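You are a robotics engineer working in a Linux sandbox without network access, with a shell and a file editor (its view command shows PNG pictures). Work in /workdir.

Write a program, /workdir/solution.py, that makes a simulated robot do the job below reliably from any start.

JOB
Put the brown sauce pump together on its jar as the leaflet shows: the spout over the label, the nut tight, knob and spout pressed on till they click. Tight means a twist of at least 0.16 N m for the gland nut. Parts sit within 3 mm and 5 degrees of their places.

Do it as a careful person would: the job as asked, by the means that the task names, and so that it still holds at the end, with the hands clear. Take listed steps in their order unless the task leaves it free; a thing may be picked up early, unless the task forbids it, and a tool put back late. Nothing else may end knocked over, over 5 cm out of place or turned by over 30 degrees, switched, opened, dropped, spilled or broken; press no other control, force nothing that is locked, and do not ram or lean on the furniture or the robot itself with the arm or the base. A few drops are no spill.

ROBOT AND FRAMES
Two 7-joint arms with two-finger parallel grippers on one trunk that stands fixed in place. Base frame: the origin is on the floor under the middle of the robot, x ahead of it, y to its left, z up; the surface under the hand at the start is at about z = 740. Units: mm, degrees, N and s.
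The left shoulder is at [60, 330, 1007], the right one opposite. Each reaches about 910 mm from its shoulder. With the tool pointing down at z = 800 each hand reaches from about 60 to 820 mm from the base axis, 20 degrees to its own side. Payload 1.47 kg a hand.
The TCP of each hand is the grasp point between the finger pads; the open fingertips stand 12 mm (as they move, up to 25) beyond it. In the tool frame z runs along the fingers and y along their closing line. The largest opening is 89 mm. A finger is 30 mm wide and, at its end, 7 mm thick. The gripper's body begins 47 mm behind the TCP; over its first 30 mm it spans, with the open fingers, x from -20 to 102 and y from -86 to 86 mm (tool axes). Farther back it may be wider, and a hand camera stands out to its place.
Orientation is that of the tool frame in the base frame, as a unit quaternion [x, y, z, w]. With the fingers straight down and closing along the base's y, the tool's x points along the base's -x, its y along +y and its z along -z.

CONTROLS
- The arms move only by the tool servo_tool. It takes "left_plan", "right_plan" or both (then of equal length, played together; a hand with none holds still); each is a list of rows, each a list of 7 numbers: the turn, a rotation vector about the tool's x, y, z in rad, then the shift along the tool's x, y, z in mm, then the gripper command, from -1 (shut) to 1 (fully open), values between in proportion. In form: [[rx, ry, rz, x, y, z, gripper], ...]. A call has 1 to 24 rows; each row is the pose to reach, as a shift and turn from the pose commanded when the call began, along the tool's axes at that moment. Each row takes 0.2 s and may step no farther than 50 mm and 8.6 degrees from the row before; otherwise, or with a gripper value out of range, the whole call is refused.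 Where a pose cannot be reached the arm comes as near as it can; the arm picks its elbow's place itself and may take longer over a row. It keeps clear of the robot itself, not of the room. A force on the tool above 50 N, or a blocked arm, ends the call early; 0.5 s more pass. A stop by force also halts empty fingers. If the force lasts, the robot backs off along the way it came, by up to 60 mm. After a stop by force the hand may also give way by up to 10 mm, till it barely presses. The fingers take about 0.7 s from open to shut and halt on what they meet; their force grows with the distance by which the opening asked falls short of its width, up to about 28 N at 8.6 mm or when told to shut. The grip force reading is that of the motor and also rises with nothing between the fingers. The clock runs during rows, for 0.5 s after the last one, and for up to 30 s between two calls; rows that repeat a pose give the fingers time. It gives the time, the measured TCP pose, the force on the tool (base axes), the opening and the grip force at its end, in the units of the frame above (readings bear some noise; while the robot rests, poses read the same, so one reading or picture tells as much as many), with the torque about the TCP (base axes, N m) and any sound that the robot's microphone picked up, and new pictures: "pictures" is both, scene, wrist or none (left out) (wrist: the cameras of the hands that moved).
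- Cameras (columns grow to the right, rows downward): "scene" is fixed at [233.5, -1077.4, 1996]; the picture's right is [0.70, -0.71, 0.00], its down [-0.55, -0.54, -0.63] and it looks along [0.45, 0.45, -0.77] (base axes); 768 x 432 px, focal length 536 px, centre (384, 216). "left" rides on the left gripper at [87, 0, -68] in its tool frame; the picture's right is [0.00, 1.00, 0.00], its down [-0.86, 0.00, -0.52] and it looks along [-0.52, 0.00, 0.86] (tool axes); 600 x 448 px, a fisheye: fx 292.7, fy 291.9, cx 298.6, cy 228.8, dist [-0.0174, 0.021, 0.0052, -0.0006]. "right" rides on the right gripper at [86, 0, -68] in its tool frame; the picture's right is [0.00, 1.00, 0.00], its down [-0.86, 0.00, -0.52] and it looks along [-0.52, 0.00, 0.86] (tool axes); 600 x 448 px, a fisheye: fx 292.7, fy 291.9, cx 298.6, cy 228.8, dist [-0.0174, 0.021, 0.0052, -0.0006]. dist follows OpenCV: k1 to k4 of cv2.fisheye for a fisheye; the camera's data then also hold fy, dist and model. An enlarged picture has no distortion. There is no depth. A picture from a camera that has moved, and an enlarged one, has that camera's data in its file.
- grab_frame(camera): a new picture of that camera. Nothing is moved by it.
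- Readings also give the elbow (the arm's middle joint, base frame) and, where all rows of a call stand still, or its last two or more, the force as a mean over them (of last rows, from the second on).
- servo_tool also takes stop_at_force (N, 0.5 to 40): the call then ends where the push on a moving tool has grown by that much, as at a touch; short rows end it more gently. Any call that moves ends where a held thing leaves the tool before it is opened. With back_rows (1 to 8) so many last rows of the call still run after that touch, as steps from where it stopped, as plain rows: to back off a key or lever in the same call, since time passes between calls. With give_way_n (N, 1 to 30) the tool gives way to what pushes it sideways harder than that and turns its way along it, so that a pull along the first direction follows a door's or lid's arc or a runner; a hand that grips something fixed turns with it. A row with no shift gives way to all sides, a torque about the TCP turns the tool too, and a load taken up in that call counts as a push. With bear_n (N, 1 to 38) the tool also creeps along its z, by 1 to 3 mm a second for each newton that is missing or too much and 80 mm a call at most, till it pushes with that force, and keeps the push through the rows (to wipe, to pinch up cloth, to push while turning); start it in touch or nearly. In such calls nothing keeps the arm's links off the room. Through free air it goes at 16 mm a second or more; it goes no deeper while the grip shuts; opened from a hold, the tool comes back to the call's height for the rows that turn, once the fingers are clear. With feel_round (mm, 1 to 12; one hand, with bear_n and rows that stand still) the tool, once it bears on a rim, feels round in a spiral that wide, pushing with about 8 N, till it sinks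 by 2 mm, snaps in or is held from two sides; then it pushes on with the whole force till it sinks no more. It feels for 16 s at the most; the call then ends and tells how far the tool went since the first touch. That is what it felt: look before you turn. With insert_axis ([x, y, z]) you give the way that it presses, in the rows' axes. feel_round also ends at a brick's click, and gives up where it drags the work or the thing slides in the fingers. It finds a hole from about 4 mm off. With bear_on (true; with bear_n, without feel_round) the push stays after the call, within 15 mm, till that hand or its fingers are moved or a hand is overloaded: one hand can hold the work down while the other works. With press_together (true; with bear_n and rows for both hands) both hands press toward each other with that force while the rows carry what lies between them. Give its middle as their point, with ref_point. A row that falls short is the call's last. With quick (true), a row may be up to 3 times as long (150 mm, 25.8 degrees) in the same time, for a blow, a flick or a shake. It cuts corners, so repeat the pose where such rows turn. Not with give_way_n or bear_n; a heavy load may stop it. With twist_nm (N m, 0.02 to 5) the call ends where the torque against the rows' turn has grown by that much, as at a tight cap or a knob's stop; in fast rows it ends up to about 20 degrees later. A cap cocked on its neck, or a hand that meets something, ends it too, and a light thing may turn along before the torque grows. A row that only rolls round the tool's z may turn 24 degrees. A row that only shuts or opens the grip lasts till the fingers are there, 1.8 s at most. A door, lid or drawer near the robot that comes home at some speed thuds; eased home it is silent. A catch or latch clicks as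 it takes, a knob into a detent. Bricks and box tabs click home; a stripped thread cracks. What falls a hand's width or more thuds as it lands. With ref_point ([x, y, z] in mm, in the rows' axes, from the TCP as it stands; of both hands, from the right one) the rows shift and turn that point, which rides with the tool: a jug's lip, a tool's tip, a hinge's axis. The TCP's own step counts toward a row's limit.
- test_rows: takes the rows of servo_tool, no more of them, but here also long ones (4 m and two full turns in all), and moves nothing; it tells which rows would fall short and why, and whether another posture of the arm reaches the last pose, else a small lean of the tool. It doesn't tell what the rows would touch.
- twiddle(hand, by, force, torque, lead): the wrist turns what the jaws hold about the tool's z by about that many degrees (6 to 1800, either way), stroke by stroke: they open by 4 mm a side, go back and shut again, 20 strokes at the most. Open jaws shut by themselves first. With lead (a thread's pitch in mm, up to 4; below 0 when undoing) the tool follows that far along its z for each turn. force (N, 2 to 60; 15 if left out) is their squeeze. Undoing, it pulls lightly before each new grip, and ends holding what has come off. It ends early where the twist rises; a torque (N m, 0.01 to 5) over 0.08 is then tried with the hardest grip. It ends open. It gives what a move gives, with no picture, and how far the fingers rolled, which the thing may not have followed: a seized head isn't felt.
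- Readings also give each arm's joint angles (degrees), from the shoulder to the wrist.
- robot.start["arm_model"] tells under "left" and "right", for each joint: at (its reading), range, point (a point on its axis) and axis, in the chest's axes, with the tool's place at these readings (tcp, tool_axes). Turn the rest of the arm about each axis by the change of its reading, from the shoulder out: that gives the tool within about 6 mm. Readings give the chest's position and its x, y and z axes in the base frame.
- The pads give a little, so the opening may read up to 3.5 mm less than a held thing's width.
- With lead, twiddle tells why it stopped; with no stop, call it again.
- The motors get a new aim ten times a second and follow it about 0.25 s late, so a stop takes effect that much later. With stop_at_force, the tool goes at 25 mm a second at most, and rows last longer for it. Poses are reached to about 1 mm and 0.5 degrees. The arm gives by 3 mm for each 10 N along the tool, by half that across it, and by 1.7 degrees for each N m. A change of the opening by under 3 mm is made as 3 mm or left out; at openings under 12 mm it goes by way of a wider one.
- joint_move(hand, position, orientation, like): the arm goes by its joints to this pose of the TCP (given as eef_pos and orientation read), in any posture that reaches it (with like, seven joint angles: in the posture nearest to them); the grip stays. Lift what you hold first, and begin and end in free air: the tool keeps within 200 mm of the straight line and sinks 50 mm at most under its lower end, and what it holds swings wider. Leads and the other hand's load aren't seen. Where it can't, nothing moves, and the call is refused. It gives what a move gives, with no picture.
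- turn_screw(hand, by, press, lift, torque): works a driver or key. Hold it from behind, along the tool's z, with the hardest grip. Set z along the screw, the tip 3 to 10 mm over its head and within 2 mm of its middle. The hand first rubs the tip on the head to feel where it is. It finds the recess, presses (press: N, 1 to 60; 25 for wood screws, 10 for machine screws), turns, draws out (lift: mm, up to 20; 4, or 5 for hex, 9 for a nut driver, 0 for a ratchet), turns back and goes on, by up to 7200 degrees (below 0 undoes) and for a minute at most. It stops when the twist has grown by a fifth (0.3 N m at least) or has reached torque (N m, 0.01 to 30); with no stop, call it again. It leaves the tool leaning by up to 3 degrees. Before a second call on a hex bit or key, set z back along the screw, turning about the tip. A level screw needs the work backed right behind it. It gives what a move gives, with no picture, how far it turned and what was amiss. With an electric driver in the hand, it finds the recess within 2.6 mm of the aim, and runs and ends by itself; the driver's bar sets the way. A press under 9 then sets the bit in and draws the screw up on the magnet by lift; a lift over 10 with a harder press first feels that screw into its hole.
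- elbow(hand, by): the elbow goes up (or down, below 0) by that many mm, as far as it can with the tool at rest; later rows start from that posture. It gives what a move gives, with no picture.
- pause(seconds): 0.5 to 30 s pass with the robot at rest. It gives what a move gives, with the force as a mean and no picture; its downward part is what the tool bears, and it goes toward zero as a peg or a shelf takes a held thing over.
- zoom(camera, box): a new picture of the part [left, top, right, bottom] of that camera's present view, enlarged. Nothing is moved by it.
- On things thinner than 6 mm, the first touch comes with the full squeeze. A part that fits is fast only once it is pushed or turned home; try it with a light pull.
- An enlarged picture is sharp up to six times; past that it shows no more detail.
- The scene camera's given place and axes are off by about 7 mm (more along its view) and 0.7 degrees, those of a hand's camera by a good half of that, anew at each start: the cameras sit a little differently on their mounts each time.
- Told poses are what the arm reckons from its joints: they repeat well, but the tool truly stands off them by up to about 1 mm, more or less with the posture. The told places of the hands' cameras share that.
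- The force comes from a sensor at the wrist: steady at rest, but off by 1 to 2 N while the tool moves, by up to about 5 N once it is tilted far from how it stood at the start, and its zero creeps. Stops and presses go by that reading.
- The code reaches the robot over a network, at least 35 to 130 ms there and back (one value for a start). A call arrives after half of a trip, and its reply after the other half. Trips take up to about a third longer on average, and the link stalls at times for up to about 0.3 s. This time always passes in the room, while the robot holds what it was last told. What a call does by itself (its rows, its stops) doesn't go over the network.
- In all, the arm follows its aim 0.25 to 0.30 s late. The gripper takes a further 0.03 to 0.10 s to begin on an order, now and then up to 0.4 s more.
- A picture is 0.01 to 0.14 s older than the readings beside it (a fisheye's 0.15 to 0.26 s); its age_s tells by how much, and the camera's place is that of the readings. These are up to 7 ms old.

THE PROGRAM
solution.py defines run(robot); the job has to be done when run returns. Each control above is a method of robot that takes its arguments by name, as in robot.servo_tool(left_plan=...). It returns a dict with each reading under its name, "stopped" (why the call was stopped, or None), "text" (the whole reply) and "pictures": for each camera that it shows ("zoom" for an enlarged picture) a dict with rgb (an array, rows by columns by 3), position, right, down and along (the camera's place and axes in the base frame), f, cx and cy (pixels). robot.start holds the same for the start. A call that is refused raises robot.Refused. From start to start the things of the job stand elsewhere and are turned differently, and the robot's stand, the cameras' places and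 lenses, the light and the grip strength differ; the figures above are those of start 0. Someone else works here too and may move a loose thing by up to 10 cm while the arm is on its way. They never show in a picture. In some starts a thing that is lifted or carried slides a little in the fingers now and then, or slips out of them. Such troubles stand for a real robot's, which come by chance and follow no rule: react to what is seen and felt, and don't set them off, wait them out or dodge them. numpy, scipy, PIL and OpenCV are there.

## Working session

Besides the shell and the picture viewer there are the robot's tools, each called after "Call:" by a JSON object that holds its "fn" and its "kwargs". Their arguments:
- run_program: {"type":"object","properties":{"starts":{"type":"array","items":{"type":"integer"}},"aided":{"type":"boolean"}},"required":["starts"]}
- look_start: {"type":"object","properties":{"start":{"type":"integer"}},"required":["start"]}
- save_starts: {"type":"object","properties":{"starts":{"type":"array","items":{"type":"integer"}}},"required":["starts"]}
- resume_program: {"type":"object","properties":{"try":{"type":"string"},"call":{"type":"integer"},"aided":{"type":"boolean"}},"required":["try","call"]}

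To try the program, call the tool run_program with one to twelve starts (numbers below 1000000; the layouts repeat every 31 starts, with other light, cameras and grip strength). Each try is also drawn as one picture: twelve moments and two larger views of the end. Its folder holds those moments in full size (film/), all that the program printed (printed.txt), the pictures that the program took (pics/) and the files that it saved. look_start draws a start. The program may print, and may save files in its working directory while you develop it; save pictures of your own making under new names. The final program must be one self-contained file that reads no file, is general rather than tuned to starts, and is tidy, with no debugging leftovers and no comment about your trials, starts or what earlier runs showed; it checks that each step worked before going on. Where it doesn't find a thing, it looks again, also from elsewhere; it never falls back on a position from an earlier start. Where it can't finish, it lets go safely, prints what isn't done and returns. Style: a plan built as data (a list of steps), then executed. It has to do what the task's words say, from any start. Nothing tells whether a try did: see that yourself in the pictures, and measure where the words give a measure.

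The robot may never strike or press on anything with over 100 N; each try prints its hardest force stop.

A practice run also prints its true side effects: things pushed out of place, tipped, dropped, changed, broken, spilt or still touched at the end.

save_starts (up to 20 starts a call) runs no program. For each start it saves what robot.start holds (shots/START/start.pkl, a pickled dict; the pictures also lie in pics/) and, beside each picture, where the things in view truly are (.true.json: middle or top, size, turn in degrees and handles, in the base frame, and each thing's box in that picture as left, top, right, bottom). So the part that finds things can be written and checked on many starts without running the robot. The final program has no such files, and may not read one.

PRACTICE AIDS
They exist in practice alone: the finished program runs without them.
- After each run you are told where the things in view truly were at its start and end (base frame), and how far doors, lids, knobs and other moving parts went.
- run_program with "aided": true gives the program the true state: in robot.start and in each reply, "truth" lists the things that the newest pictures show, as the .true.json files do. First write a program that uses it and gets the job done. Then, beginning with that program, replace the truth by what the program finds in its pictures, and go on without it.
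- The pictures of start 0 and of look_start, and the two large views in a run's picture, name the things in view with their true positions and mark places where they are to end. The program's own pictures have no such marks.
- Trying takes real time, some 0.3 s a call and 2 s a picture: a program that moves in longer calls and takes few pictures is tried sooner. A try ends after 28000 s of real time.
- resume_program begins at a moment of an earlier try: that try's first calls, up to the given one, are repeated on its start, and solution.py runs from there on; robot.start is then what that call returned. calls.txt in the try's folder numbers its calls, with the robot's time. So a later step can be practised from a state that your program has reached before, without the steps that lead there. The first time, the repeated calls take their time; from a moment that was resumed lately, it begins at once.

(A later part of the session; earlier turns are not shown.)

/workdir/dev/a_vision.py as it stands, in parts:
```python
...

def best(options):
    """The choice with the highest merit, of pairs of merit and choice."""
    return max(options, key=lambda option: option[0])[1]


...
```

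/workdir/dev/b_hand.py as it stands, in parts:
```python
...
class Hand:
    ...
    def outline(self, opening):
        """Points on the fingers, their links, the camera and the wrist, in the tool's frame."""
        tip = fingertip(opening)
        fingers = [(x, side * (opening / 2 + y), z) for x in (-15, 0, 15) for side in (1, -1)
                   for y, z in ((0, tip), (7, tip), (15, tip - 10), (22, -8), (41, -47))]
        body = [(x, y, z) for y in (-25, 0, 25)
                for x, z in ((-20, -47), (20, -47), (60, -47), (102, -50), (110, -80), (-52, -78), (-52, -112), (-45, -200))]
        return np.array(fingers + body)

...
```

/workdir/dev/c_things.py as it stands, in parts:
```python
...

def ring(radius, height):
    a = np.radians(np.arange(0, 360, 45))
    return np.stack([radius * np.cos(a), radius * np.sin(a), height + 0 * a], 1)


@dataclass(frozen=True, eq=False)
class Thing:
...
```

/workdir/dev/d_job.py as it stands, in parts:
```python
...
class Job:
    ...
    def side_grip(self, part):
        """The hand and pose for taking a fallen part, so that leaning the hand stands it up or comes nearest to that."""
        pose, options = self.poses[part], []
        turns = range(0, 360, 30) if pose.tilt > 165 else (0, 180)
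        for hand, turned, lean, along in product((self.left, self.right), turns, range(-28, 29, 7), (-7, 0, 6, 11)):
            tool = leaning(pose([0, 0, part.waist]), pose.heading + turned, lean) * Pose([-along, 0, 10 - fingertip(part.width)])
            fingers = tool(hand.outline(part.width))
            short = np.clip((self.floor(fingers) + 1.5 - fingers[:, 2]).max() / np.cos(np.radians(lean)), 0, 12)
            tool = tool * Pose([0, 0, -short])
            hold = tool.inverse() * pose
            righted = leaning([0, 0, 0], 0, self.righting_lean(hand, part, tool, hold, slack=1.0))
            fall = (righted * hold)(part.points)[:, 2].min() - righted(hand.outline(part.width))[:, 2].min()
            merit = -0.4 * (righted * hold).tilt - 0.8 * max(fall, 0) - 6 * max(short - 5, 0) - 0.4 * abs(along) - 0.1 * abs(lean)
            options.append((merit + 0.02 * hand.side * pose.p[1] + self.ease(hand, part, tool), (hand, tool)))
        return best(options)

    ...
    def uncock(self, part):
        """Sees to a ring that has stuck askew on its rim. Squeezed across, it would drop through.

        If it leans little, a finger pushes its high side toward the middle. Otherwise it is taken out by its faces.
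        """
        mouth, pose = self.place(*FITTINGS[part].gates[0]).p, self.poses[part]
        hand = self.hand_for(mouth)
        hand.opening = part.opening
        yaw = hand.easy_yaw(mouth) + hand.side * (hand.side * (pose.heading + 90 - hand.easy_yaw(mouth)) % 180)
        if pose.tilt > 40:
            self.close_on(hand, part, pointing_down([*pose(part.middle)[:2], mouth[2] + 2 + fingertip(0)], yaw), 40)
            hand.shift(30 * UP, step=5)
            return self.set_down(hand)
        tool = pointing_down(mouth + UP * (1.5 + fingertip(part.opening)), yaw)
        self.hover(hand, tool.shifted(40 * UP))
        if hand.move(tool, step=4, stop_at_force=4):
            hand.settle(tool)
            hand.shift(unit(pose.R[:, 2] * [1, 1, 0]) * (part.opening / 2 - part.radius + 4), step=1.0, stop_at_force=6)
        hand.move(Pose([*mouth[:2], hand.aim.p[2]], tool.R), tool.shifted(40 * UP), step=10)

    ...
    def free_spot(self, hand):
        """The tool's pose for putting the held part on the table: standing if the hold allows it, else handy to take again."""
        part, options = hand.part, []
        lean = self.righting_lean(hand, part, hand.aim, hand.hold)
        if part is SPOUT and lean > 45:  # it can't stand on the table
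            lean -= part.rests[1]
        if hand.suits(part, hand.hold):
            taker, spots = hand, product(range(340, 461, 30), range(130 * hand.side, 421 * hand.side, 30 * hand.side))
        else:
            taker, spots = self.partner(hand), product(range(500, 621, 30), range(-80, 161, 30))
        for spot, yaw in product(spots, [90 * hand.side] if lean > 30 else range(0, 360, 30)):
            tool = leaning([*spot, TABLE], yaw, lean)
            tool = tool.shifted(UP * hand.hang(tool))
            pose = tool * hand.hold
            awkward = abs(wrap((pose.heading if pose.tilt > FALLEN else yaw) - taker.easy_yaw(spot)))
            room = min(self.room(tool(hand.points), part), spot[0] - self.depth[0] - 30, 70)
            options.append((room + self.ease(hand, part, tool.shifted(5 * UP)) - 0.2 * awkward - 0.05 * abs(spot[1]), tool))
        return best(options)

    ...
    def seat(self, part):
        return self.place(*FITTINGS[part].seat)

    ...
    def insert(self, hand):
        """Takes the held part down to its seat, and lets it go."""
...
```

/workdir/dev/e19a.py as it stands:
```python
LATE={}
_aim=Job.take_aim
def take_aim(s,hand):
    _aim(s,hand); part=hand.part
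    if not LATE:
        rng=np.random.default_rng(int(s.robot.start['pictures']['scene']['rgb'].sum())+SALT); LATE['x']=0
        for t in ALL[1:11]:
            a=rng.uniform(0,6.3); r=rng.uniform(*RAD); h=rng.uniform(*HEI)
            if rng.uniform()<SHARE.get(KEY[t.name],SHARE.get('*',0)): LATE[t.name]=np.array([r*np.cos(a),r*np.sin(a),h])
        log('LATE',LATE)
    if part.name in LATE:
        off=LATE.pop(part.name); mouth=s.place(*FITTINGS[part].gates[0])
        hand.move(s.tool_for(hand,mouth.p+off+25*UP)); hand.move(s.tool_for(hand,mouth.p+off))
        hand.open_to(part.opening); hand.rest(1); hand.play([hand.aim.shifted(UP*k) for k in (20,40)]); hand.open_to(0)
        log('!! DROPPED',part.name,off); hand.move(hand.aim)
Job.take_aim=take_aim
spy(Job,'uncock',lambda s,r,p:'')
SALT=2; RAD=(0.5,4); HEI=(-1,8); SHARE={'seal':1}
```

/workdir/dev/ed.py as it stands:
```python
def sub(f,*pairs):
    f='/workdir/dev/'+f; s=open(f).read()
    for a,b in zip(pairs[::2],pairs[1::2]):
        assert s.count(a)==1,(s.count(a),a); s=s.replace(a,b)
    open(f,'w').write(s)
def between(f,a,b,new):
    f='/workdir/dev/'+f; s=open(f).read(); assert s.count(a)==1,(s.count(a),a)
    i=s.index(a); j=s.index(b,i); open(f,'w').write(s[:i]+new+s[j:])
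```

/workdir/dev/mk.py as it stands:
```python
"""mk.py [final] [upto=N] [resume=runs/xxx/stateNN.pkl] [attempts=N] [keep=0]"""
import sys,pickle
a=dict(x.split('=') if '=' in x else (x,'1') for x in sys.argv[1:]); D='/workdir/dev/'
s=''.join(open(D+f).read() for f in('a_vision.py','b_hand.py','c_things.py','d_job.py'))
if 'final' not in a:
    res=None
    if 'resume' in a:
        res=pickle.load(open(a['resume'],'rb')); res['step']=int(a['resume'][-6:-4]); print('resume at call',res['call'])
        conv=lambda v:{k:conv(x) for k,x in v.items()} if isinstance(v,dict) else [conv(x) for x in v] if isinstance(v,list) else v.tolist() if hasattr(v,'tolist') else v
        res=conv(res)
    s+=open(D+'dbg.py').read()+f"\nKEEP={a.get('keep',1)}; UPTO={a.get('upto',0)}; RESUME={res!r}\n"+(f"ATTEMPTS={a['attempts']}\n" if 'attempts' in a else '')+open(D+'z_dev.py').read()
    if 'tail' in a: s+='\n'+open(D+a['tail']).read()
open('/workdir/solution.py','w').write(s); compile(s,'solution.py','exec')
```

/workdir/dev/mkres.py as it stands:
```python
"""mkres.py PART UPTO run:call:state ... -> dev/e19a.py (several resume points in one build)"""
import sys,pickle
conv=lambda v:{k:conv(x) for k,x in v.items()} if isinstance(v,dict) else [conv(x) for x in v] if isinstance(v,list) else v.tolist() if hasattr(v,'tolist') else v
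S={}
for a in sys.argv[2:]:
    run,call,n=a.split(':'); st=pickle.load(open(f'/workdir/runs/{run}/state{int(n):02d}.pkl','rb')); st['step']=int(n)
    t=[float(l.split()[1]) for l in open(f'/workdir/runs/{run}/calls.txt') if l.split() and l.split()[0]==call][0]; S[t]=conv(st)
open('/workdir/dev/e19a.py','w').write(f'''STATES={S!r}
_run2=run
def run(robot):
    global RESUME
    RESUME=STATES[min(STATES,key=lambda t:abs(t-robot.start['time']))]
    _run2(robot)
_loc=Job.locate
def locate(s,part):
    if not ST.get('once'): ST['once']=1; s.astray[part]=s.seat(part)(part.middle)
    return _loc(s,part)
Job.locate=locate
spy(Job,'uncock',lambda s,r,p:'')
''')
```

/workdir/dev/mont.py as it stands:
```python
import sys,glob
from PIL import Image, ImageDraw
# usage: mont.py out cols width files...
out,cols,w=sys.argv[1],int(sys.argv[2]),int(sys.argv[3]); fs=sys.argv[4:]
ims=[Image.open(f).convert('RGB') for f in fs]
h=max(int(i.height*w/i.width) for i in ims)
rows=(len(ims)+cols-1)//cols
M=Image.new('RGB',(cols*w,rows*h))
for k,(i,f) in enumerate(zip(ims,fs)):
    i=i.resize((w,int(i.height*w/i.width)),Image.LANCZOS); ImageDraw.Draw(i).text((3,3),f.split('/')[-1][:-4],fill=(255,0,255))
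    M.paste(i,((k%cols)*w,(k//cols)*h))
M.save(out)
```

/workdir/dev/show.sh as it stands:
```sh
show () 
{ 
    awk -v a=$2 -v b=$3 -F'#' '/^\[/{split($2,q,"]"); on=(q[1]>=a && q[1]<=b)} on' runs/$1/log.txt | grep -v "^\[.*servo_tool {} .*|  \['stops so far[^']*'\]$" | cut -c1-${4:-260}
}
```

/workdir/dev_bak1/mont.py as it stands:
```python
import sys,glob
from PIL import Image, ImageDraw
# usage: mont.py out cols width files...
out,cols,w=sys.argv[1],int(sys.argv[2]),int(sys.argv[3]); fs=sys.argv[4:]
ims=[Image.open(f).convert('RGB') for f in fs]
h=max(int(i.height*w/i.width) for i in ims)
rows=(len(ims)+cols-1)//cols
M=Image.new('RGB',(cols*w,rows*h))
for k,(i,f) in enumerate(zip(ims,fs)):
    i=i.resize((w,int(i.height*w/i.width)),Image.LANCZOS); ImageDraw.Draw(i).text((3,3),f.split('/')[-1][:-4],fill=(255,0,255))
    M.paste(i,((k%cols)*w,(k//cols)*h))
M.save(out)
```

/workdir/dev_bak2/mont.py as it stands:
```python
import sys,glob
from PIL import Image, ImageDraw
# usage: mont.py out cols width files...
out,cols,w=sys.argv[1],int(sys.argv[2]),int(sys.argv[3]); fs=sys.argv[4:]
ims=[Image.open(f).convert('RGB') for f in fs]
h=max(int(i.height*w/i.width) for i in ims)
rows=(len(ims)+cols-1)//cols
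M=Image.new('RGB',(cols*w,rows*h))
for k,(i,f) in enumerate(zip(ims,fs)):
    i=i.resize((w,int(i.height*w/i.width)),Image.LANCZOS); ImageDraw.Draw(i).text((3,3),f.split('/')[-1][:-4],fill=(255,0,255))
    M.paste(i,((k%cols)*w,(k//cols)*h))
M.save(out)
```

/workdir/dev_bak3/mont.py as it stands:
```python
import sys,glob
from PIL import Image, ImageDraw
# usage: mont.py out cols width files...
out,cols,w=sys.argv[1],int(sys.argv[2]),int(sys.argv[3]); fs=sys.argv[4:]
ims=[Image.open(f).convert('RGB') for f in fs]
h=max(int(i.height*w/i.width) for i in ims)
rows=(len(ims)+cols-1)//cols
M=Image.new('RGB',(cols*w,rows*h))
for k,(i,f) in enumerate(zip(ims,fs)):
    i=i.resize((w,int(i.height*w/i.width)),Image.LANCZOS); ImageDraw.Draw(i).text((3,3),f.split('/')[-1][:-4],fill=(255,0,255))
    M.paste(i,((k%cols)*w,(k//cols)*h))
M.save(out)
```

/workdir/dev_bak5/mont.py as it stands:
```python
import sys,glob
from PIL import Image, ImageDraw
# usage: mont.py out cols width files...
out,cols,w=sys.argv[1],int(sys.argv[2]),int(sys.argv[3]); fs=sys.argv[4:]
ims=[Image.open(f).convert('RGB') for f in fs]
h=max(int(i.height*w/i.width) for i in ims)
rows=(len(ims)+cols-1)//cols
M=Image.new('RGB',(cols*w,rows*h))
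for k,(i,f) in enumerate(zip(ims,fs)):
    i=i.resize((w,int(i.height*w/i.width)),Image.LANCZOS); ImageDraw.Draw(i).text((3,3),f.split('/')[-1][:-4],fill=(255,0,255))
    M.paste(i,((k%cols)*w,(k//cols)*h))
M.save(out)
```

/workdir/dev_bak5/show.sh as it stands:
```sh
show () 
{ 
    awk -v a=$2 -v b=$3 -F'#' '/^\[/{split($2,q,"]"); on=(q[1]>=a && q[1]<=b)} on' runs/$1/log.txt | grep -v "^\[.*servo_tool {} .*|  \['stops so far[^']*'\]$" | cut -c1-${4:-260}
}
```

```bash
cd /workdir && python3 dev/sm.py 054 6 | cut -c1-230; grep -h "close_on\|let_go\|uncock\|touch\|WORLD barrel" runs/054_start6/log.txt | cut -c1-200 | tail -22
```

```text
##### 054_start6
[249 #166] !! DROPPED seal [-0.9 -0.4 1.3]
[289 #194]    examine v22 seal at [408. 84. 853.] -> OK [406.7 81.4 859.4] tilt 40 sup 0.89 n 874 TRUE [407.0, 82.0, 859.0] tilt 39 15s
[348 #222]    examine v26 seal at [407. 81. 859.] -> OK [407.1 82.1 858.5] tilt 38 sup 0.93 n 858 TRUE [407.0, 82.0, 859.0] tilt 37 16s
[413 #256]    examine v30 seal at [407. 82. 859.] -> OK [407.4 82.7 858.5] tilt 38 sup 0.91 n 863 TRUE [407.0, 83.0, 858.0] tilt 36 18s
[474 #284]    examine v34 seal at [407. 83. 859.] -> OK [407.3 82.5 858.5] tilt 38 sup 0.93 n 860 TRUE [407.0, 83.0, 858.0] tilt 38 16s
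[534 #312]    examine v38 seal at [406. 82. 859.] -> OK [407.8 83.1 859.3] tilt 46 sup 0.90 n 850 TRUE [408.0, 83.0, 859.0] tilt 46 16s
[579 #330] put the seal in the neck | .  {} p [339.4, 280.3, 832.2] F [0.3, -0.7, -0.5]  w 0.0 | stopped in row 14 (left hand): the held thing left the tool; the commanded pose is now the measured one []
[629 #360]    examine v43 seal at [407. 285. 745.] -> OK [407.3 286.6 745.2] tilt 180 sup 0.92 n 1135 TRUE [407.0, 287.0, 745.0] tilt 180 6s
[629 #360]    side_grip left yaw 181 hold [ 0. -0. 21.4] lean 0 -> 75
[734 #413]    examine v47 seal at [335. 179. 745.] -> OK [335.5 179.5 745.2] tilt 180 sup 0.89 n 1038 TRUE [335.0, 180.0, 745.0] tilt 180 9s
[734 #413]    examine v48 seal at [342. 199. 765.] -> OK [335.4 179.4 745.5] tilt 180 sup 0.93 n 1192 TRUE [335.0, 180.0, 745.0] tilt 180 19s
[734 #413]    side_grip left yaw 270 hold [-7. 0. 21.4] lean 0 -> 75
[779 #433] put the seal in the neck | WORLD barrel [382.0, 401.0] z[740.0, 855.0] yaw 178.0 tilt 0 -> [229.0, 707.0] z[732.0, 780.0] yaw -39.0 tilt 87
[786 #436] END
   touches 
[92 #66]    close_on left jar w 5.3 yaw 95 lean 0 reach 227 err [-0.2 -0.1 -0.2] F [-0.2 -0.4  0. ] J [ 41.  15. -16. 123.   7.  42. -64.]
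[101 #68]    let_go foot [385.   85.8 740.6] F [ 1.9  1.4 -3.5]
[137 #89]    close_on right jar w 5.3 yaw -181 lean 0 reach 149 err [0.3 0.1 0.3] F [ 0.5 -0.1  0.4] J [ 84.  32. -34. 102.  22.  52.  41.]
[147 #91]    let_go foot [385.3  84.8 740.4] F [ 0.4 -0.7 -0.6]
[181 #116]    close_on left lid w 39.9 yaw 23 lean 0 reach 136 err [-0.4  0.4 -0.2] F [-0.7  0.1  0.8] J [  23.   36.  -25.  100.   19.   49. -167.]
[203 #129]      . touch [407.4, 84.3, 865.8] F [-0.1, 0.0, -2.2] 
[203 #129]    let_go foot [385.9  84.7 827.6] F [-0.1  0.  -2.2]
[230 #153]    close_on right seal w 16.5 yaw -20 lean 0 reach 206 err [ 0.6 -0.3  0.9] F [-0.8 -0.1  3.1] J [  51.   24.  -18.  118.   11.   40. -134.]
[315 #199]    uncock 
[379 #233]    uncock 
[441 #261]    uncock 
[501 #289]    uncock 
[565 #326]    close_on left seal w 11.2 yaw 150 lean 0 reach 283 err [ 0.3 -1.1  3.8] F [-3.3 -0.3  7.9] J [ -1.  -3.  37. 134.   2.  48.   4.]
[649 #369]    close_on left seal w 14.5 yaw 181 lean 0 reach 371 err [ 0.7 -0.3  1.1] F [-0.6 -2.1  4. ] J [-40.   4.  46. 154.  -6.  24.  13.]
[670 #375]      . touch [340.5, 220.1, 771.7] F [0.4, 1.1, -0.3] 
[670 #375]    let_go foot [340.9 203.4 766.5] F [ 0.4  1.1 -0.3]
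[765 #428]    close_on left seal w 15.5 yaw 270 lean 0 reach 410 err [0.3 0.6 1.3] F [-1.1  1.6  4.5] J [-53. -43.  90. 156.  67.  48.  71.]
[779 #433]   WORLD barrel [382.0, 401.0] z[740.0, 855.0] yaw 178.0 tilt 0 -> [229.0, 707.0] z[732.0, 780.0] yaw -39.0 tilt 87
```

```bash
cd /workdir && . dev/show.sh; show 054_start6 426 436 260; sed -n '427,436p' runs/054_start6/calls.txt; ls runs/054_start6/film; python3 dev/mont.py /tmp/m.jpg 3 700 $(ls runs/054_start6/film/*.png | tail -5)
```

```text
[762 #426]    open_to 28 -> w 26.7 sq 2.1 p [335.1 186.2 767.8] F [-0.4  0.2  3.8]
[763 #427]    open_to 22 -> w 22.1 sq 2.8 p [335.1 186.3 767.9] F [-0.4  0.4  3.4]
[765 #428]    open_to 0 -> w 15.5 sq 24.1 p [335.9 187.1 768.2] F [-1.1  1.6  4.5]
[765 #428]    close_on left seal w 15.5 yaw 270 lean 0 reach 410 err [0.3 0.6 1.3] F [-1.1  1.6  4.5] J [-53. -43.  90. 156.  67.  48.  71.]
[779 #432]      . servo_tool {} p [339.9, 250.3, 886.9] F [0.0, 0.1, -0.4] Tz 0.01 w 0.0 | stopped in row 4 (left hand): the held thing left the tool; the commanded pose is now the measured one ['heard: thud']
[779 #432] !! SETBACK the seal has slipped out of the fingers
[779 #433]   WORLD seal [403.0, 287.0] z[739.0, 767.0] yaw 87.0 tilt 154 -> [341.0, 255.0] z[740.0, 751.0] yaw 159.0 tilt 180
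[779 #433]   WORLD barrel [382.0, 401.0] z[740.0, 855.0] yaw 178.0 tilt 0 -> [229.0, 707.0] z[732.0, 780.0] yaw -39.0 tilt 87
[786 #436] END
427 763.3 s servo_tool
428 765.1 s servo_tool
429 770.6 s servo_tool
430 776.0 s servo_tool
431 777.4 s servo_tool
432 778.6 s servo_tool
433 778.7 s grab_frame
434 780.7 s pause
435 782.8 s pause
436 786.2 s servo_tool
00_0s.png
01_36s.png
02_69s.png
03_97s.png
04_143s.png
05_193s.png
06_249s.png
07_366s.png
08_521s.png
09_610s.png
10_723s.png
11_786s.png
```

View /tmp/m.jpg

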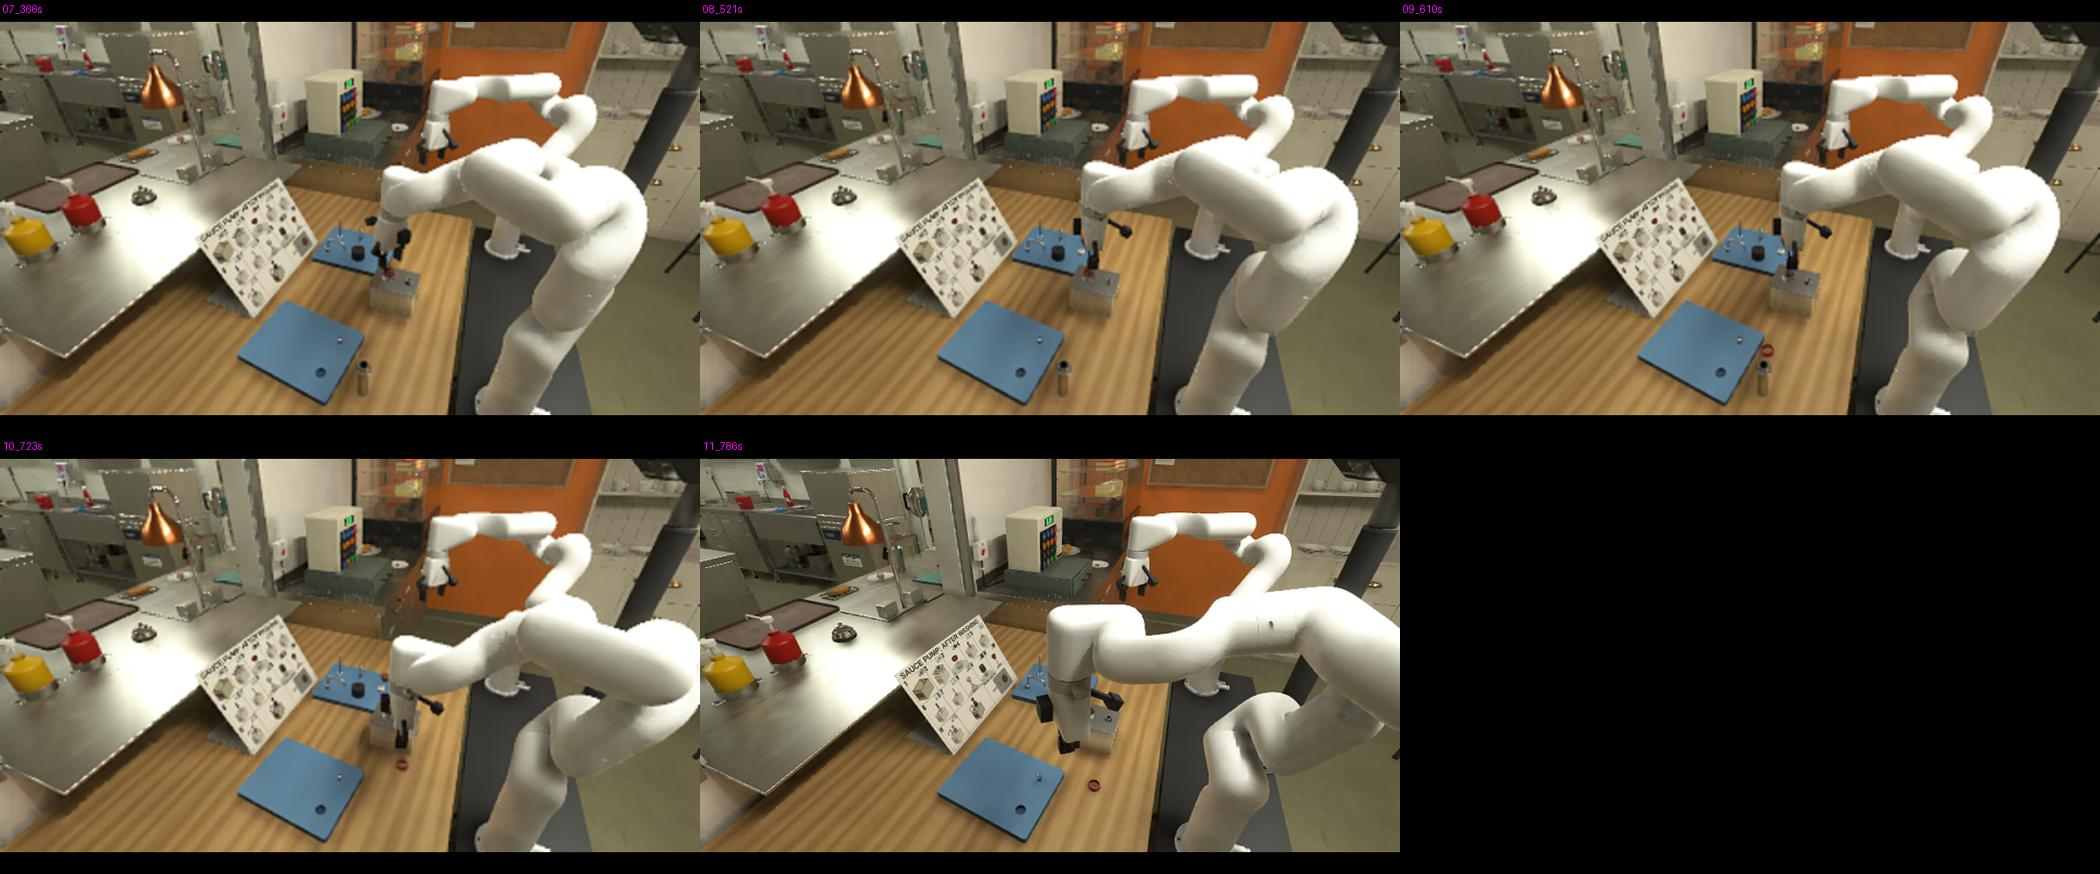

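```bash
cd /workdir && python3 - <<'E'
import sys; sys.path.insert(0,'/workdir/dev')
from ed import *
sub('b_hand.py',"""        body = [(x, y, z) for y in (-25, 0, 25)
                for x, z in ((-20, -47), (20, -47), (60, -47), (102, -50), (110, -80), (-52, -78), (-52, -112), (-45, -200))]
        return np.array(fingers + body)""","""        body = [(x, y, z) for y in (-25, 0, 25)
                for x, z in ((-20, -47), (20, -47), (60, -47), (102, -50), (110, -80), (-52, -78), (-52, -112))]
        return np.vstack([fingers, body, *(ring(48, z) for z in range(-110, -300, -35))])""")
sub('c_things.py',"""def ring(radius, height):
    a = np.radians(np.arange(0, 360, 45))
    return np.stack([radius * np.cos(a), radius * np.sin(a), height + 0 * a], 1)


""","")
sub('a_vision.py',"def best(options):","""def ring(radius, height):
    a = np.radians(np.arange(0, 360, 45))
    return np.stack([radius * np.cos(a), radius * np.sin(a), height + 0 * a], 1)


def best(options):""")
sub('d_job.py',"        if pose.tilt > 40:\n            self.close_on","        if pose.tilt > 32:\n            self.close_on",
"            merit = -0.4 * (righted * hold).tilt - 0.8 * max(fall, 0) - 6 * max(short - 5, 0) - 0.4 * abs(along) - 0.1 * abs(lean)\n",
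"""            tilt = (righted * hold).tilt
            merit = -0.4 * tilt - 0.8 * max(fall, 0) - 6 * max(short - 5, 0) - 0.4 * abs(along) - 0.1 * abs(lean)
            merit -= 3 * max(tilt - 92, 0) if part.soft else 0  # the ring would fall back on its head
""",
"""            taker, spots = hand, product(range(340, 461, 30), range(130 * hand.side, 421 * hand.side, 30 * hand.side))""",
"""            taker, spots = hand, product(range(340, 461, 30), range(130, 551, 30) if hand is self.left else range(-400, -129, 30))""")
sub('mkres.py',"run,call,n=a.split(':');","run,call,n,*at=a.split(':');","st['step']=int(n)\n","st['step']=int(n); st['at']=eval(at[0]) if at else None\n","s.astray[part]=s.seat(part)(part.middle)","s.astray[part]=np.array(RESUME['at'],float) if RESUME['at'] else s.seat(part)(part.middle)")
E
python3 dev/mkres.py x 054_start6:360:4:407,287,745 054_start6:194:4 042_start77:187:4 && python3 dev/mk.py keep=0 upto=5 attempts=3 tail=e19a.py
```

```text
(no output)
```

Call:
{"fn": "resume_program", "kwargs": {"try": "054_start6", "call": 360, "aided": true}}

```text
start 6: the program ran to its end; ended at 1048 s after 230 calls; force stops 0; side effects: none; picture: runs/055_start6/film.png
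truly, at the start (base frame, mm): brown sauce jar middle [554.0, 128.0, 787.0], turned 5.0 degrees; sauce pump lid middle [622.0, 316.0, 774.0], turned -97.0 degrees; barrel seal middle [486.0, -43.0, 765.0], turned -90.0 degrees; pump barrel middle [382.0, 401.0, 797.0], turned 178.0 degrees; valve ball middle [484.0, 302.0, 774.0], turned -97.0 degrees; pump spring middle [586.0, -168.0, 790.0], turned -90.0 degrees; pump plunger middle [676.0, -169.0, 795.0], turned -90.0 degrees; rod guide middle [486.0, -113.0, 768.0], turned -90.0 degrees; gland nut middle [561.0, -63.0, 780.0], turned -90.0 degrees; plunger knob middle [491.0, -181.0, 774.0], turned -90.0 degrees; pump spout middle [650.0, -59.0, 784.0], turned -90.0 degrees; blue peg board middle [586.0, -113.0, 761.0], turned -90.0 degrees; blue drying board middle [579.0, 341.0, 754.0], turned -97.0 degrees
truly, at the end (base frame, mm): brown sauce jar middle [386.0, 84.0, 787.0], turned -90.0 degrees; sauce pump lid middle [386.0, 86.0, 841.0], turned -90.0 degrees; barrel seal middle [408.0, 87.0, 852.0], turned 154.0 degrees; pump barrel middle [382.0, 401.0, 797.0], turned 178.0 degrees; valve ball middle [484.0, 302.0, 774.0], turned -97.0 degrees; pump spring middle [586.0, -168.0, 790.0], turned -90.0 degrees; pump plunger middle [676.0, -169.0, 795.0], turned -90.0 degrees; rod guide middle [486.0, -113.0, 768.0], turned -90.0 degrees; gland nut middle [561.0, -63.0, 780.0], turned -90.0 degrees; plunger knob middle [491.0, -181.0, 774.0], turned -90.0 degrees; pump spout middle [650.0, -59.0, 784.0], turned -90.0 degrees; blue peg board middle [586.0, -113.0, 761.0], turned -90.0 degrees; blue drying board middle [579.0, 341.0, 754.0], turned -97.0 degrees
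put the seal in the neck: the seal has slipped out of the fingers
put the seal in the neck: the seal does not sit in its place
The pump is put together.
```

Call:
{"fn": "resume_program", "kwargs": {"try": "054_start6", "call": 194, "aided": true}}

```text
start 6: the program ran to its end; ended at 502 s after 106 calls; force stops 0; side effects: none; picture: runs/056_start6/film.png
truly, at the start (base frame, mm): brown sauce jar middle [554.0, 128.0, 787.0], turned 5.0 degrees; sauce pump lid middle [622.0, 316.0, 774.0], turned -97.0 degrees; barrel seal middle [486.0, -43.0, 765.0], turned -90.0 degrees; pump barrel middle [382.0, 401.0, 797.0], turned 178.0 degrees; valve ball middle [484.0, 302.0, 774.0], turned -97.0 degrees; pump spring middle [586.0, -168.0, 790.0], turned -90.0 degrees; pump plunger middle [676.0, -169.0, 795.0], turned -90.0 degrees; rod guide middle [486.0, -113.0, 768.0], turned -90.0 degrees; gland nut middle [561.0, -63.0, 780.0], turned -90.0 degrees; plunger knob middle [491.0, -181.0, 774.0], turned -90.0 degrees; pump spout middle [650.0, -59.0, 784.0], turned -90.0 degrees; blue peg board middle [586.0, -113.0, 761.0], turned -90.0 degrees; blue drying board middle [579.0, 341.0, 754.0], turned -97.0 degrees
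truly, at the end (base frame, mm): brown sauce jar middle [386.0, 84.0, 787.0], turned -90.0 degrees; sauce pump lid middle [385.0, 84.0, 841.0], turned -90.0 degrees; barrel seal middle [407.0, 83.0, 852.0], turned 32.0 degrees; pump barrel middle [382.0, 401.0, 797.0], turned 178.0 degrees; valve ball middle [484.0, 302.0, 774.0], turned -97.0 degrees; pump spring middle [586.0, -168.0, 790.0], turned -90.0 degrees; pump plunger middle [676.0, -169.0, 795.0], turned -90.0 degrees; rod guide middle [486.0, -113.0, 768.0], turned -90.0 degrees; gland nut middle [561.0, -63.0, 780.0], turned -90.0 degrees; plunger knob middle [491.0, -181.0, 774.0], turned -90.0 degrees; pump spout middle [650.0, -59.0, 784.0], turned -90.0 degrees; blue peg board middle [586.0, -113.0, 761.0], turned -90.0 degrees; blue drying board middle [579.0, 341.0, 754.0], turned -97.0 degrees; sauce pump leaflet middle [856.0, 90.0, 873.0], turned -92.0 degrees
The pump is put together.
```

```bash
cd /workdir && for r in runs/05[56]_*; do echo "## $r"; grep -h "examine\|uncock\|touch\|side_grip\|SETBACK\|close_on\|let_go\|WORLD" $r/log.txt | cut -c1-170 | head -24; done
```

```text
## runs/055_start6
[671 #27]    examine v5 seal at [405. 286. 745.] -> OK [407.4 286.6 745.2] tilt 180 sup 0.89 n 1138 TRUE [407.0, 287.0, 745.0] tilt 180 6s
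[671 #27]    side_grip left yaw 182 hold [11.   0.  22.2] lean -14 -> 75
[695 #41]    close_on left seal w 14.5 yaw 182 lean 14 reach 317 err [ 0.5 -0.6  0.7] F [-0.1  0.   3.2] J [-54.  17.  58. 141. -18.  46.  22.]
[718 #47]      . touch [339.8, 520.6, 771.3] F [0.2, 0.5, 2.6] 
[718 #47]    let_go foot [340.5 500.6 775.7] F [0.2 0.5 2.6]
[758 #73]    examine v9 seal at [340. 495. 775.] -> none [321.1 471.1 741.9] tilt 167 sup 0.58 n 1036 TRUE [321.0, 469.0, 745.0] tilt 180 5s
[783 #88]    examine v11 seal at [320. 467. 745.] -> OK [320.8 468.8 745.2] tilt 180 sup 0.90 n 1137 TRUE [321.0, 469.0, 745.0] tilt 180 6s
[783 #88]    side_grip left yaw 183 hold [11.  -0.  22.2] lean -14 -> 75
[803 #97]    close_on left seal w 14.5 yaw 183 lean 14 reach 375 err [ 0.6 -0.2  1.2] F [2.  0.4 2.9] J [-75.  -1.  50. 154.  -8.  39. -16.]
[812 #100] !! SETBACK the seal has slipped out of the fingers
[857 #130]    examine v16 seal at [343. 537. 745.] -> OK [343.1 538.6 745.2] tilt 0 sup 0.99 n 787 TRUE [343.0, 538.0, 745.0] tilt 0 6s
[882 #144]    close_on left seal w 16.5 yaw 61 lean 0 reach 369 err [-0.3  0.1 -0.4] F [ 0.4 -0.4 -0.4] J [ -43.    2.    7.  154.   -1.   24. -154.]
[908 #158]    let_go foot [408.6  85.4 851.8] F [ 0.5  0.  -0.3]
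[916 #166] !! SETBACK the seal does not sit in its place
[916 #167]   WORLD seal [343.0, 538.0] z[740.0, 751.0] yaw -168.0 tilt 0 -> [409.0, 84.0] z[844.0, 868.0] yaw 152.0 tilt 15
[958 #194]    examine v24 seal at [409.  86. 857.] -> OK [409.3  84.2 856.1] tilt 15 sup 0.97 n 797 TRUE [409.0, 84.0, 856.0] tilt 15 16s
[993 #201]    uncock 
[1032 #227]    examine v28 seal at [409.  84. 856.] -> OK [407.7  86.1 853. ] tilt 0 sup 0.95 n 782 TRUE [408.0, 87.0, 852.0] tilt 0 15s
[1032 #228]   WORLD seal [409.0, 84.0] z[844.0, 868.0] yaw 152.0 tilt 15 -> [408.0, 87.0] z[847.0, 858.0] yaw 154.0 tilt 0
## runs/056_start6
[322 #23]    examine v4 seal at [408.  85. 853.] -> OK [406.7  81.6 858.7] tilt 40 sup 0.93 n 857 TRUE [407.0, 82.0, 859.0] tilt 39 13s
[346 #31]    close_on left seal w 11.2 yaw 149 lean 0 reach 283 err [2.  0.4 5.3] F [-1.4  3.1 10.3] J [ 33.  -2.   2. 133.   0.  48.   4.]
[370 #38]      . touch [370.6, 550.3, 783.4] F [-0.2, 0.3, 0.0] 
[370 #38]    let_go foot [374.4 553.5 750.5] F [-0.2  0.3  0. ]
[373 #40]    uncock 
[444 #76]    examine v8 seal at [382. 568. 745.] -> OK [381.9 568.3 745.2] tilt 0 sup 0.98 n 778 TRUE [382.0, 568.0, 745.0] tilt 0 12s
[444 #76]    examine v9 seal at [373. 551. 755.] -> OK [381.8 568.2 745.2] tilt 0 sup 0.99 n 809 TRUE [382.0, 568.0, 745.0] tilt 0 24s
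[469 #84]    close_on left seal w 16.5 yaw 62 lean 0 reach 320 err [ 0.1 -0.   1. ] F [-0.9 -0.5  2.8] J [  -6.   11.  -30.  144.   12.   27. -164.]
[497 #98]    let_go foot [406.4  83.3 852.3] F [ 0.1 -0.1  0. ]
```

```bash
cd /workdir && python3 - <<'E'
import sys; sys.path.insert(0,'/workdir/dev')
from ed import *
sub('d_job.py',"""            tilt = (righted * hold).tilt
            merit = -0.4 * tilt - 0.8 * max(fall, 0) - 6 * max(short - 5, 0) - 0.4 * abs(along) - 0.1 * abs(lean)
            merit -= 3 * max(tilt - 92, 0) if part.soft else 0  # the ring would fall back on its head
""","""            merit = (-(2.0 if part.soft else 0.4) * (righted * hold).tilt - 0.8 * max(fall, 0) - 6 * max(short - 5, 0)
                     - 0.4 * abs(along) - 0.1 * abs(lean))
""")
E
python3 dev/mk.py keep=0 upto=5 attempts=3 tail=e19a.py
```

```text
(no output)
```

Call:
{"fn": "resume_program", "kwargs": {"try": "054_start6", "call": 360, "aided": true}}

```text
start 6: the program ran to its end; ended at 1068 s after 251 calls; force stops 0; side effects: none; picture: runs/057_start6/film.png
truly, at the start (base frame, mm): brown sauce jar middle [554.0, 128.0, 787.0], turned 5.0 degrees; sauce pump lid middle [622.0, 316.0, 774.0], turned -97.0 degrees; barrel seal middle [486.0, -43.0, 765.0], turned -90.0 degrees; pump barrel middle [382.0, 401.0, 797.0], turned 178.0 degrees; valve ball middle [484.0, 302.0, 774.0], turned -97.0 degrees; pump spring middle [586.0, -168.0, 790.0], turned -90.0 degrees; pump plunger middle [676.0, -169.0, 795.0], turned -90.0 degrees; rod guide middle [486.0, -113.0, 768.0], turned -90.0 degrees; gland nut middle [561.0, -63.0, 780.0], turned -90.0 degrees; plunger knob middle [491.0, -181.0, 774.0], turned -90.0 degrees; pump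 spout middle [650.0, -59.0, 784.0], turned -90.0 degrees; blue peg board middle [586.0, -113.0, 761.0], turned -90.0 degrees; blue drying board middle [579.0, 341.0, 754.0], turned -97.0 degrees
truly, at the end (base frame, mm): brown sauce jar middle [386.0, 84.0, 787.0], turned -90.0 degrees; sauce pump lid middle [380.0, 536.0, 754.0], turned -60.0 degrees; barrel seal middle [401.0, 550.0, 769.0], turned -26.0 degrees; pump barrel middle [382.0, 401.0, 797.0], turned 178.0 degrees; valve ball middle [484.0, 302.0, 774.0], turned -97.0 degrees; pump spring middle [586.0, -168.0, 790.0], turned -90.0 degrees; pump plunger middle [676.0, -169.0, 795.0], turned -90.0 degrees; rod guide middle [486.0, -113.0, 768.0], turned -90.0 degrees; gland nut middle [561.0, -63.0, 780.0], turned -90.0 degrees; plunger knob middle [491.0, -181.0, 774.0], turned -90.0 degrees; pump spout middle [650.0, -59.0, 784.0], turned -90.0 degrees; blue drying board middle [579.0, 341.0, 754.0], turned -97.0 degrees
put the seal in the neck: the seal does not sit in its place
put the seal in the neck: the lid is not to be seen
put the seal in the neck: the lid is not to be seen
Not done: put the seal in the neck
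```

```bash
cd /workdir && for r in runs/057_*; do echo "## $r"; grep -h "examine\|uncock\|touch\|side_grip\|SETBACK\|close_on\|let_go\|WORLD" $r/log.txt | cut -c1-170 | head -24; done
```

```text
## runs/057_start6
[672 #27]    examine v5 seal at [405. 285. 745.] -> OK [407.3 286.6 745.2] tilt 180 sup 0.92 n 1132 TRUE [407.0, 287.0, 745.0] tilt 180 7s
[672 #27]    side_grip left yaw 153 hold [11.  0. 23.] lean -28 -> 75
[693 #38]    close_on left seal w 15.2 yaw 153 lean 28 reach 259 err [0.7 0.  1.4] F [ 1.8 -0.8  3.6] J [-41.  30.  54. 127. -32.  68.   9.]
[717 #44]      . touch [340.2, 520.2, 771.6] F [0.3, 0.4, 1.4] 
[717 #44]    let_go foot [339.9 498.5 774.6] F [0.3 0.4 1.4]
[784 #82]    examine v9 seal at [330. 514. 745.] -> OK [329.5 513.6 745.2] tilt 0 sup 0.98 n 780 TRUE [329.0, 514.0, 745.0] tilt 0 12s
[784 #82]    examine v10 seal at [339. 493. 776.] -> OK [329.5 513.7 745.2] tilt 0 sup 0.99 n 818 TRUE [329.0, 514.0, 745.0] tilt 0 24s
[814 #96]    close_on left seal w 16.8 yaw 59 lean 0 reach 395 err [-0.6 -0.3  0.9] F [-0.5 -0.6  3. ] J [ -35.   -2.    1.  158.    0.   23. -155.]
[840 #110]    let_go foot [408.9  85.3 852.1] F [ 0.4 -0.1 -0.3]
[848 #118] !! SETBACK the seal does not sit in its place
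[892 #145]    examine v18 seal at [408.  85. 857.] -> OK [411.2  87.7 853. ] tilt 85 sup 0.67 n 704 TRUE [411.0, 87.0, 855.0] tilt 87 15s
[925 #157]    close_on left seal w 11.2 yaw 121 lean 0 reach 283 err [-0.4 -0.  -0.4] F [ 0.4 -1.3  0. ] J [-35.  -5.  69. 134.   6.  48. -29.]
[947 #163]      . touch [400.7, 550.7, 796.7] F [-0.2, -0.2, 0.3] 
[947 #163]    let_go foot [403.3 555.6 767.5] F [-0.2 -0.2  0.3]
[950 #165]    uncock 
[1002 #203] !! SETBACK the lid is not to be seen
[1002 #204]   WORLD lid [387.0, 86.0] z[827.0, 855.0] yaw -90.0 tilt 0 -> [380.0, 536.0] z[740.0, 768.0] yaw -60.0 tilt 0
[1002 #204]   WORLD seal [411.0, 87.0] z[832.0, 877.0] yaw -47.0 tilt 87 -> [401.0, 550.0] z[747.0, 792.0] yaw -26.0 tilt 89
[1060 #245] !! SETBACK the lid is not to be seen
```

```bash
cd /workdir && . dev/show.sh; show 057_start6 88 119 200; echo; show 055_start6 140 167 200; ls runs/057_start6/pics | tail -60 | tr '\n' ' '; ls runs/057_start6/*.jpg | tr '\n' ' '
```

```text
[809 #92]    open_to 40 -> w 40.3 sq 0.0 p [329.  513.4 769.8] F [ 0.3 -0.2 -0.6]
[811 #93]    open_to 34 -> w 34.0 sq 1.6 p [328.9 513.4 769.5] F [ 0.1 -0.1 -0.2]
[812 #94]    open_to 28 -> w 28.7 sq 0.2 p [328.9 513.4 769.7] F [ 0.3 -0.1  0.2]
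[813 #95]    open_to 22 -> w 22.4 sq 1.6 p [329.  513.4 770.2] F [ 0.3 -0.1  1. ]
[814 #96]    open_to 0 -> w 16.8 sq 28.3 p [328.8 513.3 770.3] F [-0.5 -0.6  3. ]
[814 #96]    close_on left seal w 16.8 yaw 59 lean 0 reach 395 err [-0.6 -0.3  0.9] F [-0.5 -0.6  3. ] J [ -35.   -2.    1.  158.    0.   23. -155.]
[831 #102]    v11 recognise lid sup 0.78 n 466 p [386.6  85.6 827.8] yaw -90.2 d [ 0.3 -0.1  0.2] [ 0.   0.  -0.1] TRUE [387.0, 86.0] z[827.0, 855.0] yaw -90.0 tilt 0
[831 #102]    v11 recognise lid sup 0.33 n 471 p [386.4  82.5 826.5] yaw -94.8 d [ 1.5  1.3 -1.1] [0.  0.  1.4] TRUE [387.0, 86.0] z[827.0, 855.0] yaw -90.0 tilt 0
[833 #104]    v12 see_built lid sup 0.85 n 227 p [386.4  85.5 827.8] yaw -90.2 d [-0.2 -0.1  0. ] [0. 0. 0.] TRUE [387.0, 86.0] z[827.0, 855.0] yaw -90.0 tilt 0
[839 #109]    enter probe [0. 0. 0.] mouth [408.4  85.4 855.8] foot [408.9  85.5 852. ] F [ 0.2 -0.3 -0.2]
[840 #110]    let_go foot [408.9  85.3 852.1] F [ 0.4 -0.1 -0.3]
[841 #111]    open_to 53 -> w 53.1 sq 0.0 p [408.2  85.4 882.4] F [ 0.1 -0.3 -0.4]
[844 #115]    v13 see_built seal sup 0.64 n 194 p [407.6  85.2 848.1] yaw -90.2 d [-0.8 -0.3 -0. ] [0. 0. 0.] TRUE [412.0, 87.0] z[831.0, 876.0] yaw -6.0 tilt 74
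[848 #118]    v14 see_built seal sup 0.50 n 195 p [408.4  84.8 848.1] yaw -90.2 d [-0.  -0.7 -0. ] [0. 0. 0.] TRUE [411.0, 87.0] z[832.0, 877.0] yaw -47.0 tilt 87
[848 #118] !! SETBACK the seal does not sit in its place

[876 #140]    open_to 40 -> w 39.6 sq 0.1 p [343.2 537.9 769.2] F [ 0.5 -0.3 -0.4]
[877 #141]    open_to 34 -> w 34.0 sq 1.2 p [343.3 537.9 769.2] F [ 0.5 -0.3 -0.2]
[879 #142]    open_to 28 -> w 28.7 sq 1.1 p [343.2 537.8 769.3] F [ 0.4 -0.2 -0.1]
[880 #143]    open_to 22 -> w 19.1 sq 0.1 p [342.9 538.8 769.4] F [-0.1 -0.4 -0.1]
[882 #144]    open_to 0 -> w 16.5 sq 27.4 p [342.7 538.7 769. ] F [ 0.4 -0.4 -0.4]
[882 #144]    close_on left seal w 16.5 yaw 61 lean 0 reach 369 err [-0.3  0.1 -0.4] F [ 0.4 -0.4 -0.4] J [ -43.    2.    7.  154.   -1.   24. -154.]
[900 #150]    v17 recognise lid sup 0.75 n 462 p [386.5  85.6 827.5] yaw -90.2 d [ 0.2  0.  -0.1] [0. 0. 0.] TRUE [387.0, 86.0] z[827.0, 855.0] yaw -90.0 tilt 0
[900 #150]    v17 recognise lid sup 0.31 n 468 p [386.4  83.  826.4] yaw -94.0 d [ 1.5  1.9 -1.2] [0.  0.  2.2] TRUE [387.0, 86.0] z[827.0, 855.0] yaw -90.0 tilt 0
[901 #152]    v18 see_built lid sup 0.85 n 219 p [386.4  85.5 827.5] yaw -90.2 d [-0.1 -0.1  0. ] [0. 0. 0.] TRUE [387.0, 86.0] z[827.0, 855.0] yaw -90.0 tilt 0
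[907 #157]    enter probe [ 0.2 -0.   0. ] mouth [408.4  85.5 855.5] foot [408.5  85.4 851.6] F [ 0.4  0.  -0.4]
[908 #158]    let_go foot [408.6  85.4 851.8] F [ 0.5  0.  -0.3]
[909 #159]    open_to 53 -> w 53.5 sq 0.0 p [408.5  85.7 880.8] F [ 0.3 -0.1 -0.1]
[912 #163]    v19 see_built seal sup 0.55 n 194 p [409.7  86.2 847.8] yaw -90.2 d [1.3 0.7 0. ] [0. 0. 0.] TRUE [409.0, 84.0] z[844.0, 868.0] yaw 152.0 tilt 15
[916 #166]    v20 see_built seal sup 0.47 n 194 p [409.4  85.9 847.8] yaw -90.2 d [1.  0.4 0. ] [0. 0. 0.] TRUE [409.0, 84.0] z[844.0, 868.0] yaw 152.0 tilt 15
[916 #166] !! SETBACK the seal does not sit in its place
[916 #167]   WORLD seal [343.0, 538.0] z[740.0, 751.0] yaw -168.0 tilt 0 -> [409.0, 84.0] z[844.0, 868.0] yaw 152.0 tilt 15
550_zoom.json 550_zoom.png 553_zoom.json 553_zoom.png 556_zoom.json 556_zoom.png 559_zoom.json 559_zoom.png 583_left.json 583_left.png 588_right.json 588_right.png 592_zoom.json 592_zoom.png 595_left.json 595_left.png 598_zoom.json 598_zoom.png 601_zoom.json 601_zoom.png 604_left.json 604_left.png 607_zoom.json 607_zoom.png 610_zoom.json 610_zoom.png 613_left.json 613_left.png 616_zoom.json 616_zoom.png 619_zoom.json 619_zoom.png 620_scene.json 620_scene.png 626_left.json 626_left.png 630_right.json 630_right.png 634_zoom.json 634_zoom.png 637_left.json 637_left.png 640_zoom.json 640_zoom.png 643_zoom.json 643_zoom.png 646_left.json 646_left.png 649_zoom.json 649_zoom.png 652_zoom.json 652_zoom.png 655_left.json 655_left.png 659_zoom.json 659_zoom.png 662_zoom.json 662_zoom.png 663_scene.json 663_scene.png runs/057_start6/v001_drying_see_board.jpg runs/057_start6/v002_peg_see_board.jpg runs/057_start6/v003_lid_recognise.jpg runs/057_start6/v004_seal_leads.jpg runs/057_start6/v005_seal_examine.jpg runs/057_start6/v006_drying_see_board.jpg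 runs/057_start6/v007_peg_see_board.jpg runs/057_start6/v008_lid_recognise.jpg runs/057_start6/v009_seal_examine.jpg runs/057_start6/v010_seal_examine.jpg runs/057_start6/v011_lid_recognise.jpg runs/057_start6/v012_lid_see_built.jpg runs/057_start6/v013_seal_see_built.jpg runs/057_start6/v014_seal_see_built.jpg runs/057_start6/v015_drying_see_board.jpg runs/057_start6/v016_peg_see_board.jpg runs/057_start6/v017_lid_recognise.jpg runs/057_start6/v018_seal_examine.jpg runs/057_start6/v019_drying_see_board.jpg runs/057_start6/v020_peg_see_board.jpg runs/057_start6/v021_lid_recognise.jpg runs/057_start6/v022_lid_recognise.jpg runs/057_start6/v023_lid_recognise.jpg runs/057_start6/v024_lid_recognise.jpg runs/057_start6/v025_lid_recognise.jpg runs/057_start6/v026_lid_recognise.jpg runs/057_start6/v027_lid_recognise.jpg runs/057_start6/v028_drying_see_board.jpg runs/057_start6/v029_peg_see_board.jpg runs/057_start6/v030_lid_recognise.jpg runs/057_start6/v031_lid_recognise.jpg runs/057_start6/v032_lid_recognise.jpg runs/057_start6/v033_lid_recognise.jpg runs/057_start6/v034_lid_recognise.jpg runs/057_start6/v035_lid_recognise.jpg runs/057_start6/v036_lid_recognise.jpg 
```

```bash
cd /workdir && python3 dev/mont.py /tmp/m.jpg 4 450 runs/057_start6/v011* runs/057_start6/v013* runs/057_start6/v014* runs/055_start6/v017* runs/055_start6/v019*see_built* $(ls runs/056_start6/v*lid_recognise* | tail -1) $(ls runs/046_start100/v023*) $(ls runs/046_start101/v*lid_recognise* | sed -n 2p)
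```

```text
(no output)
```

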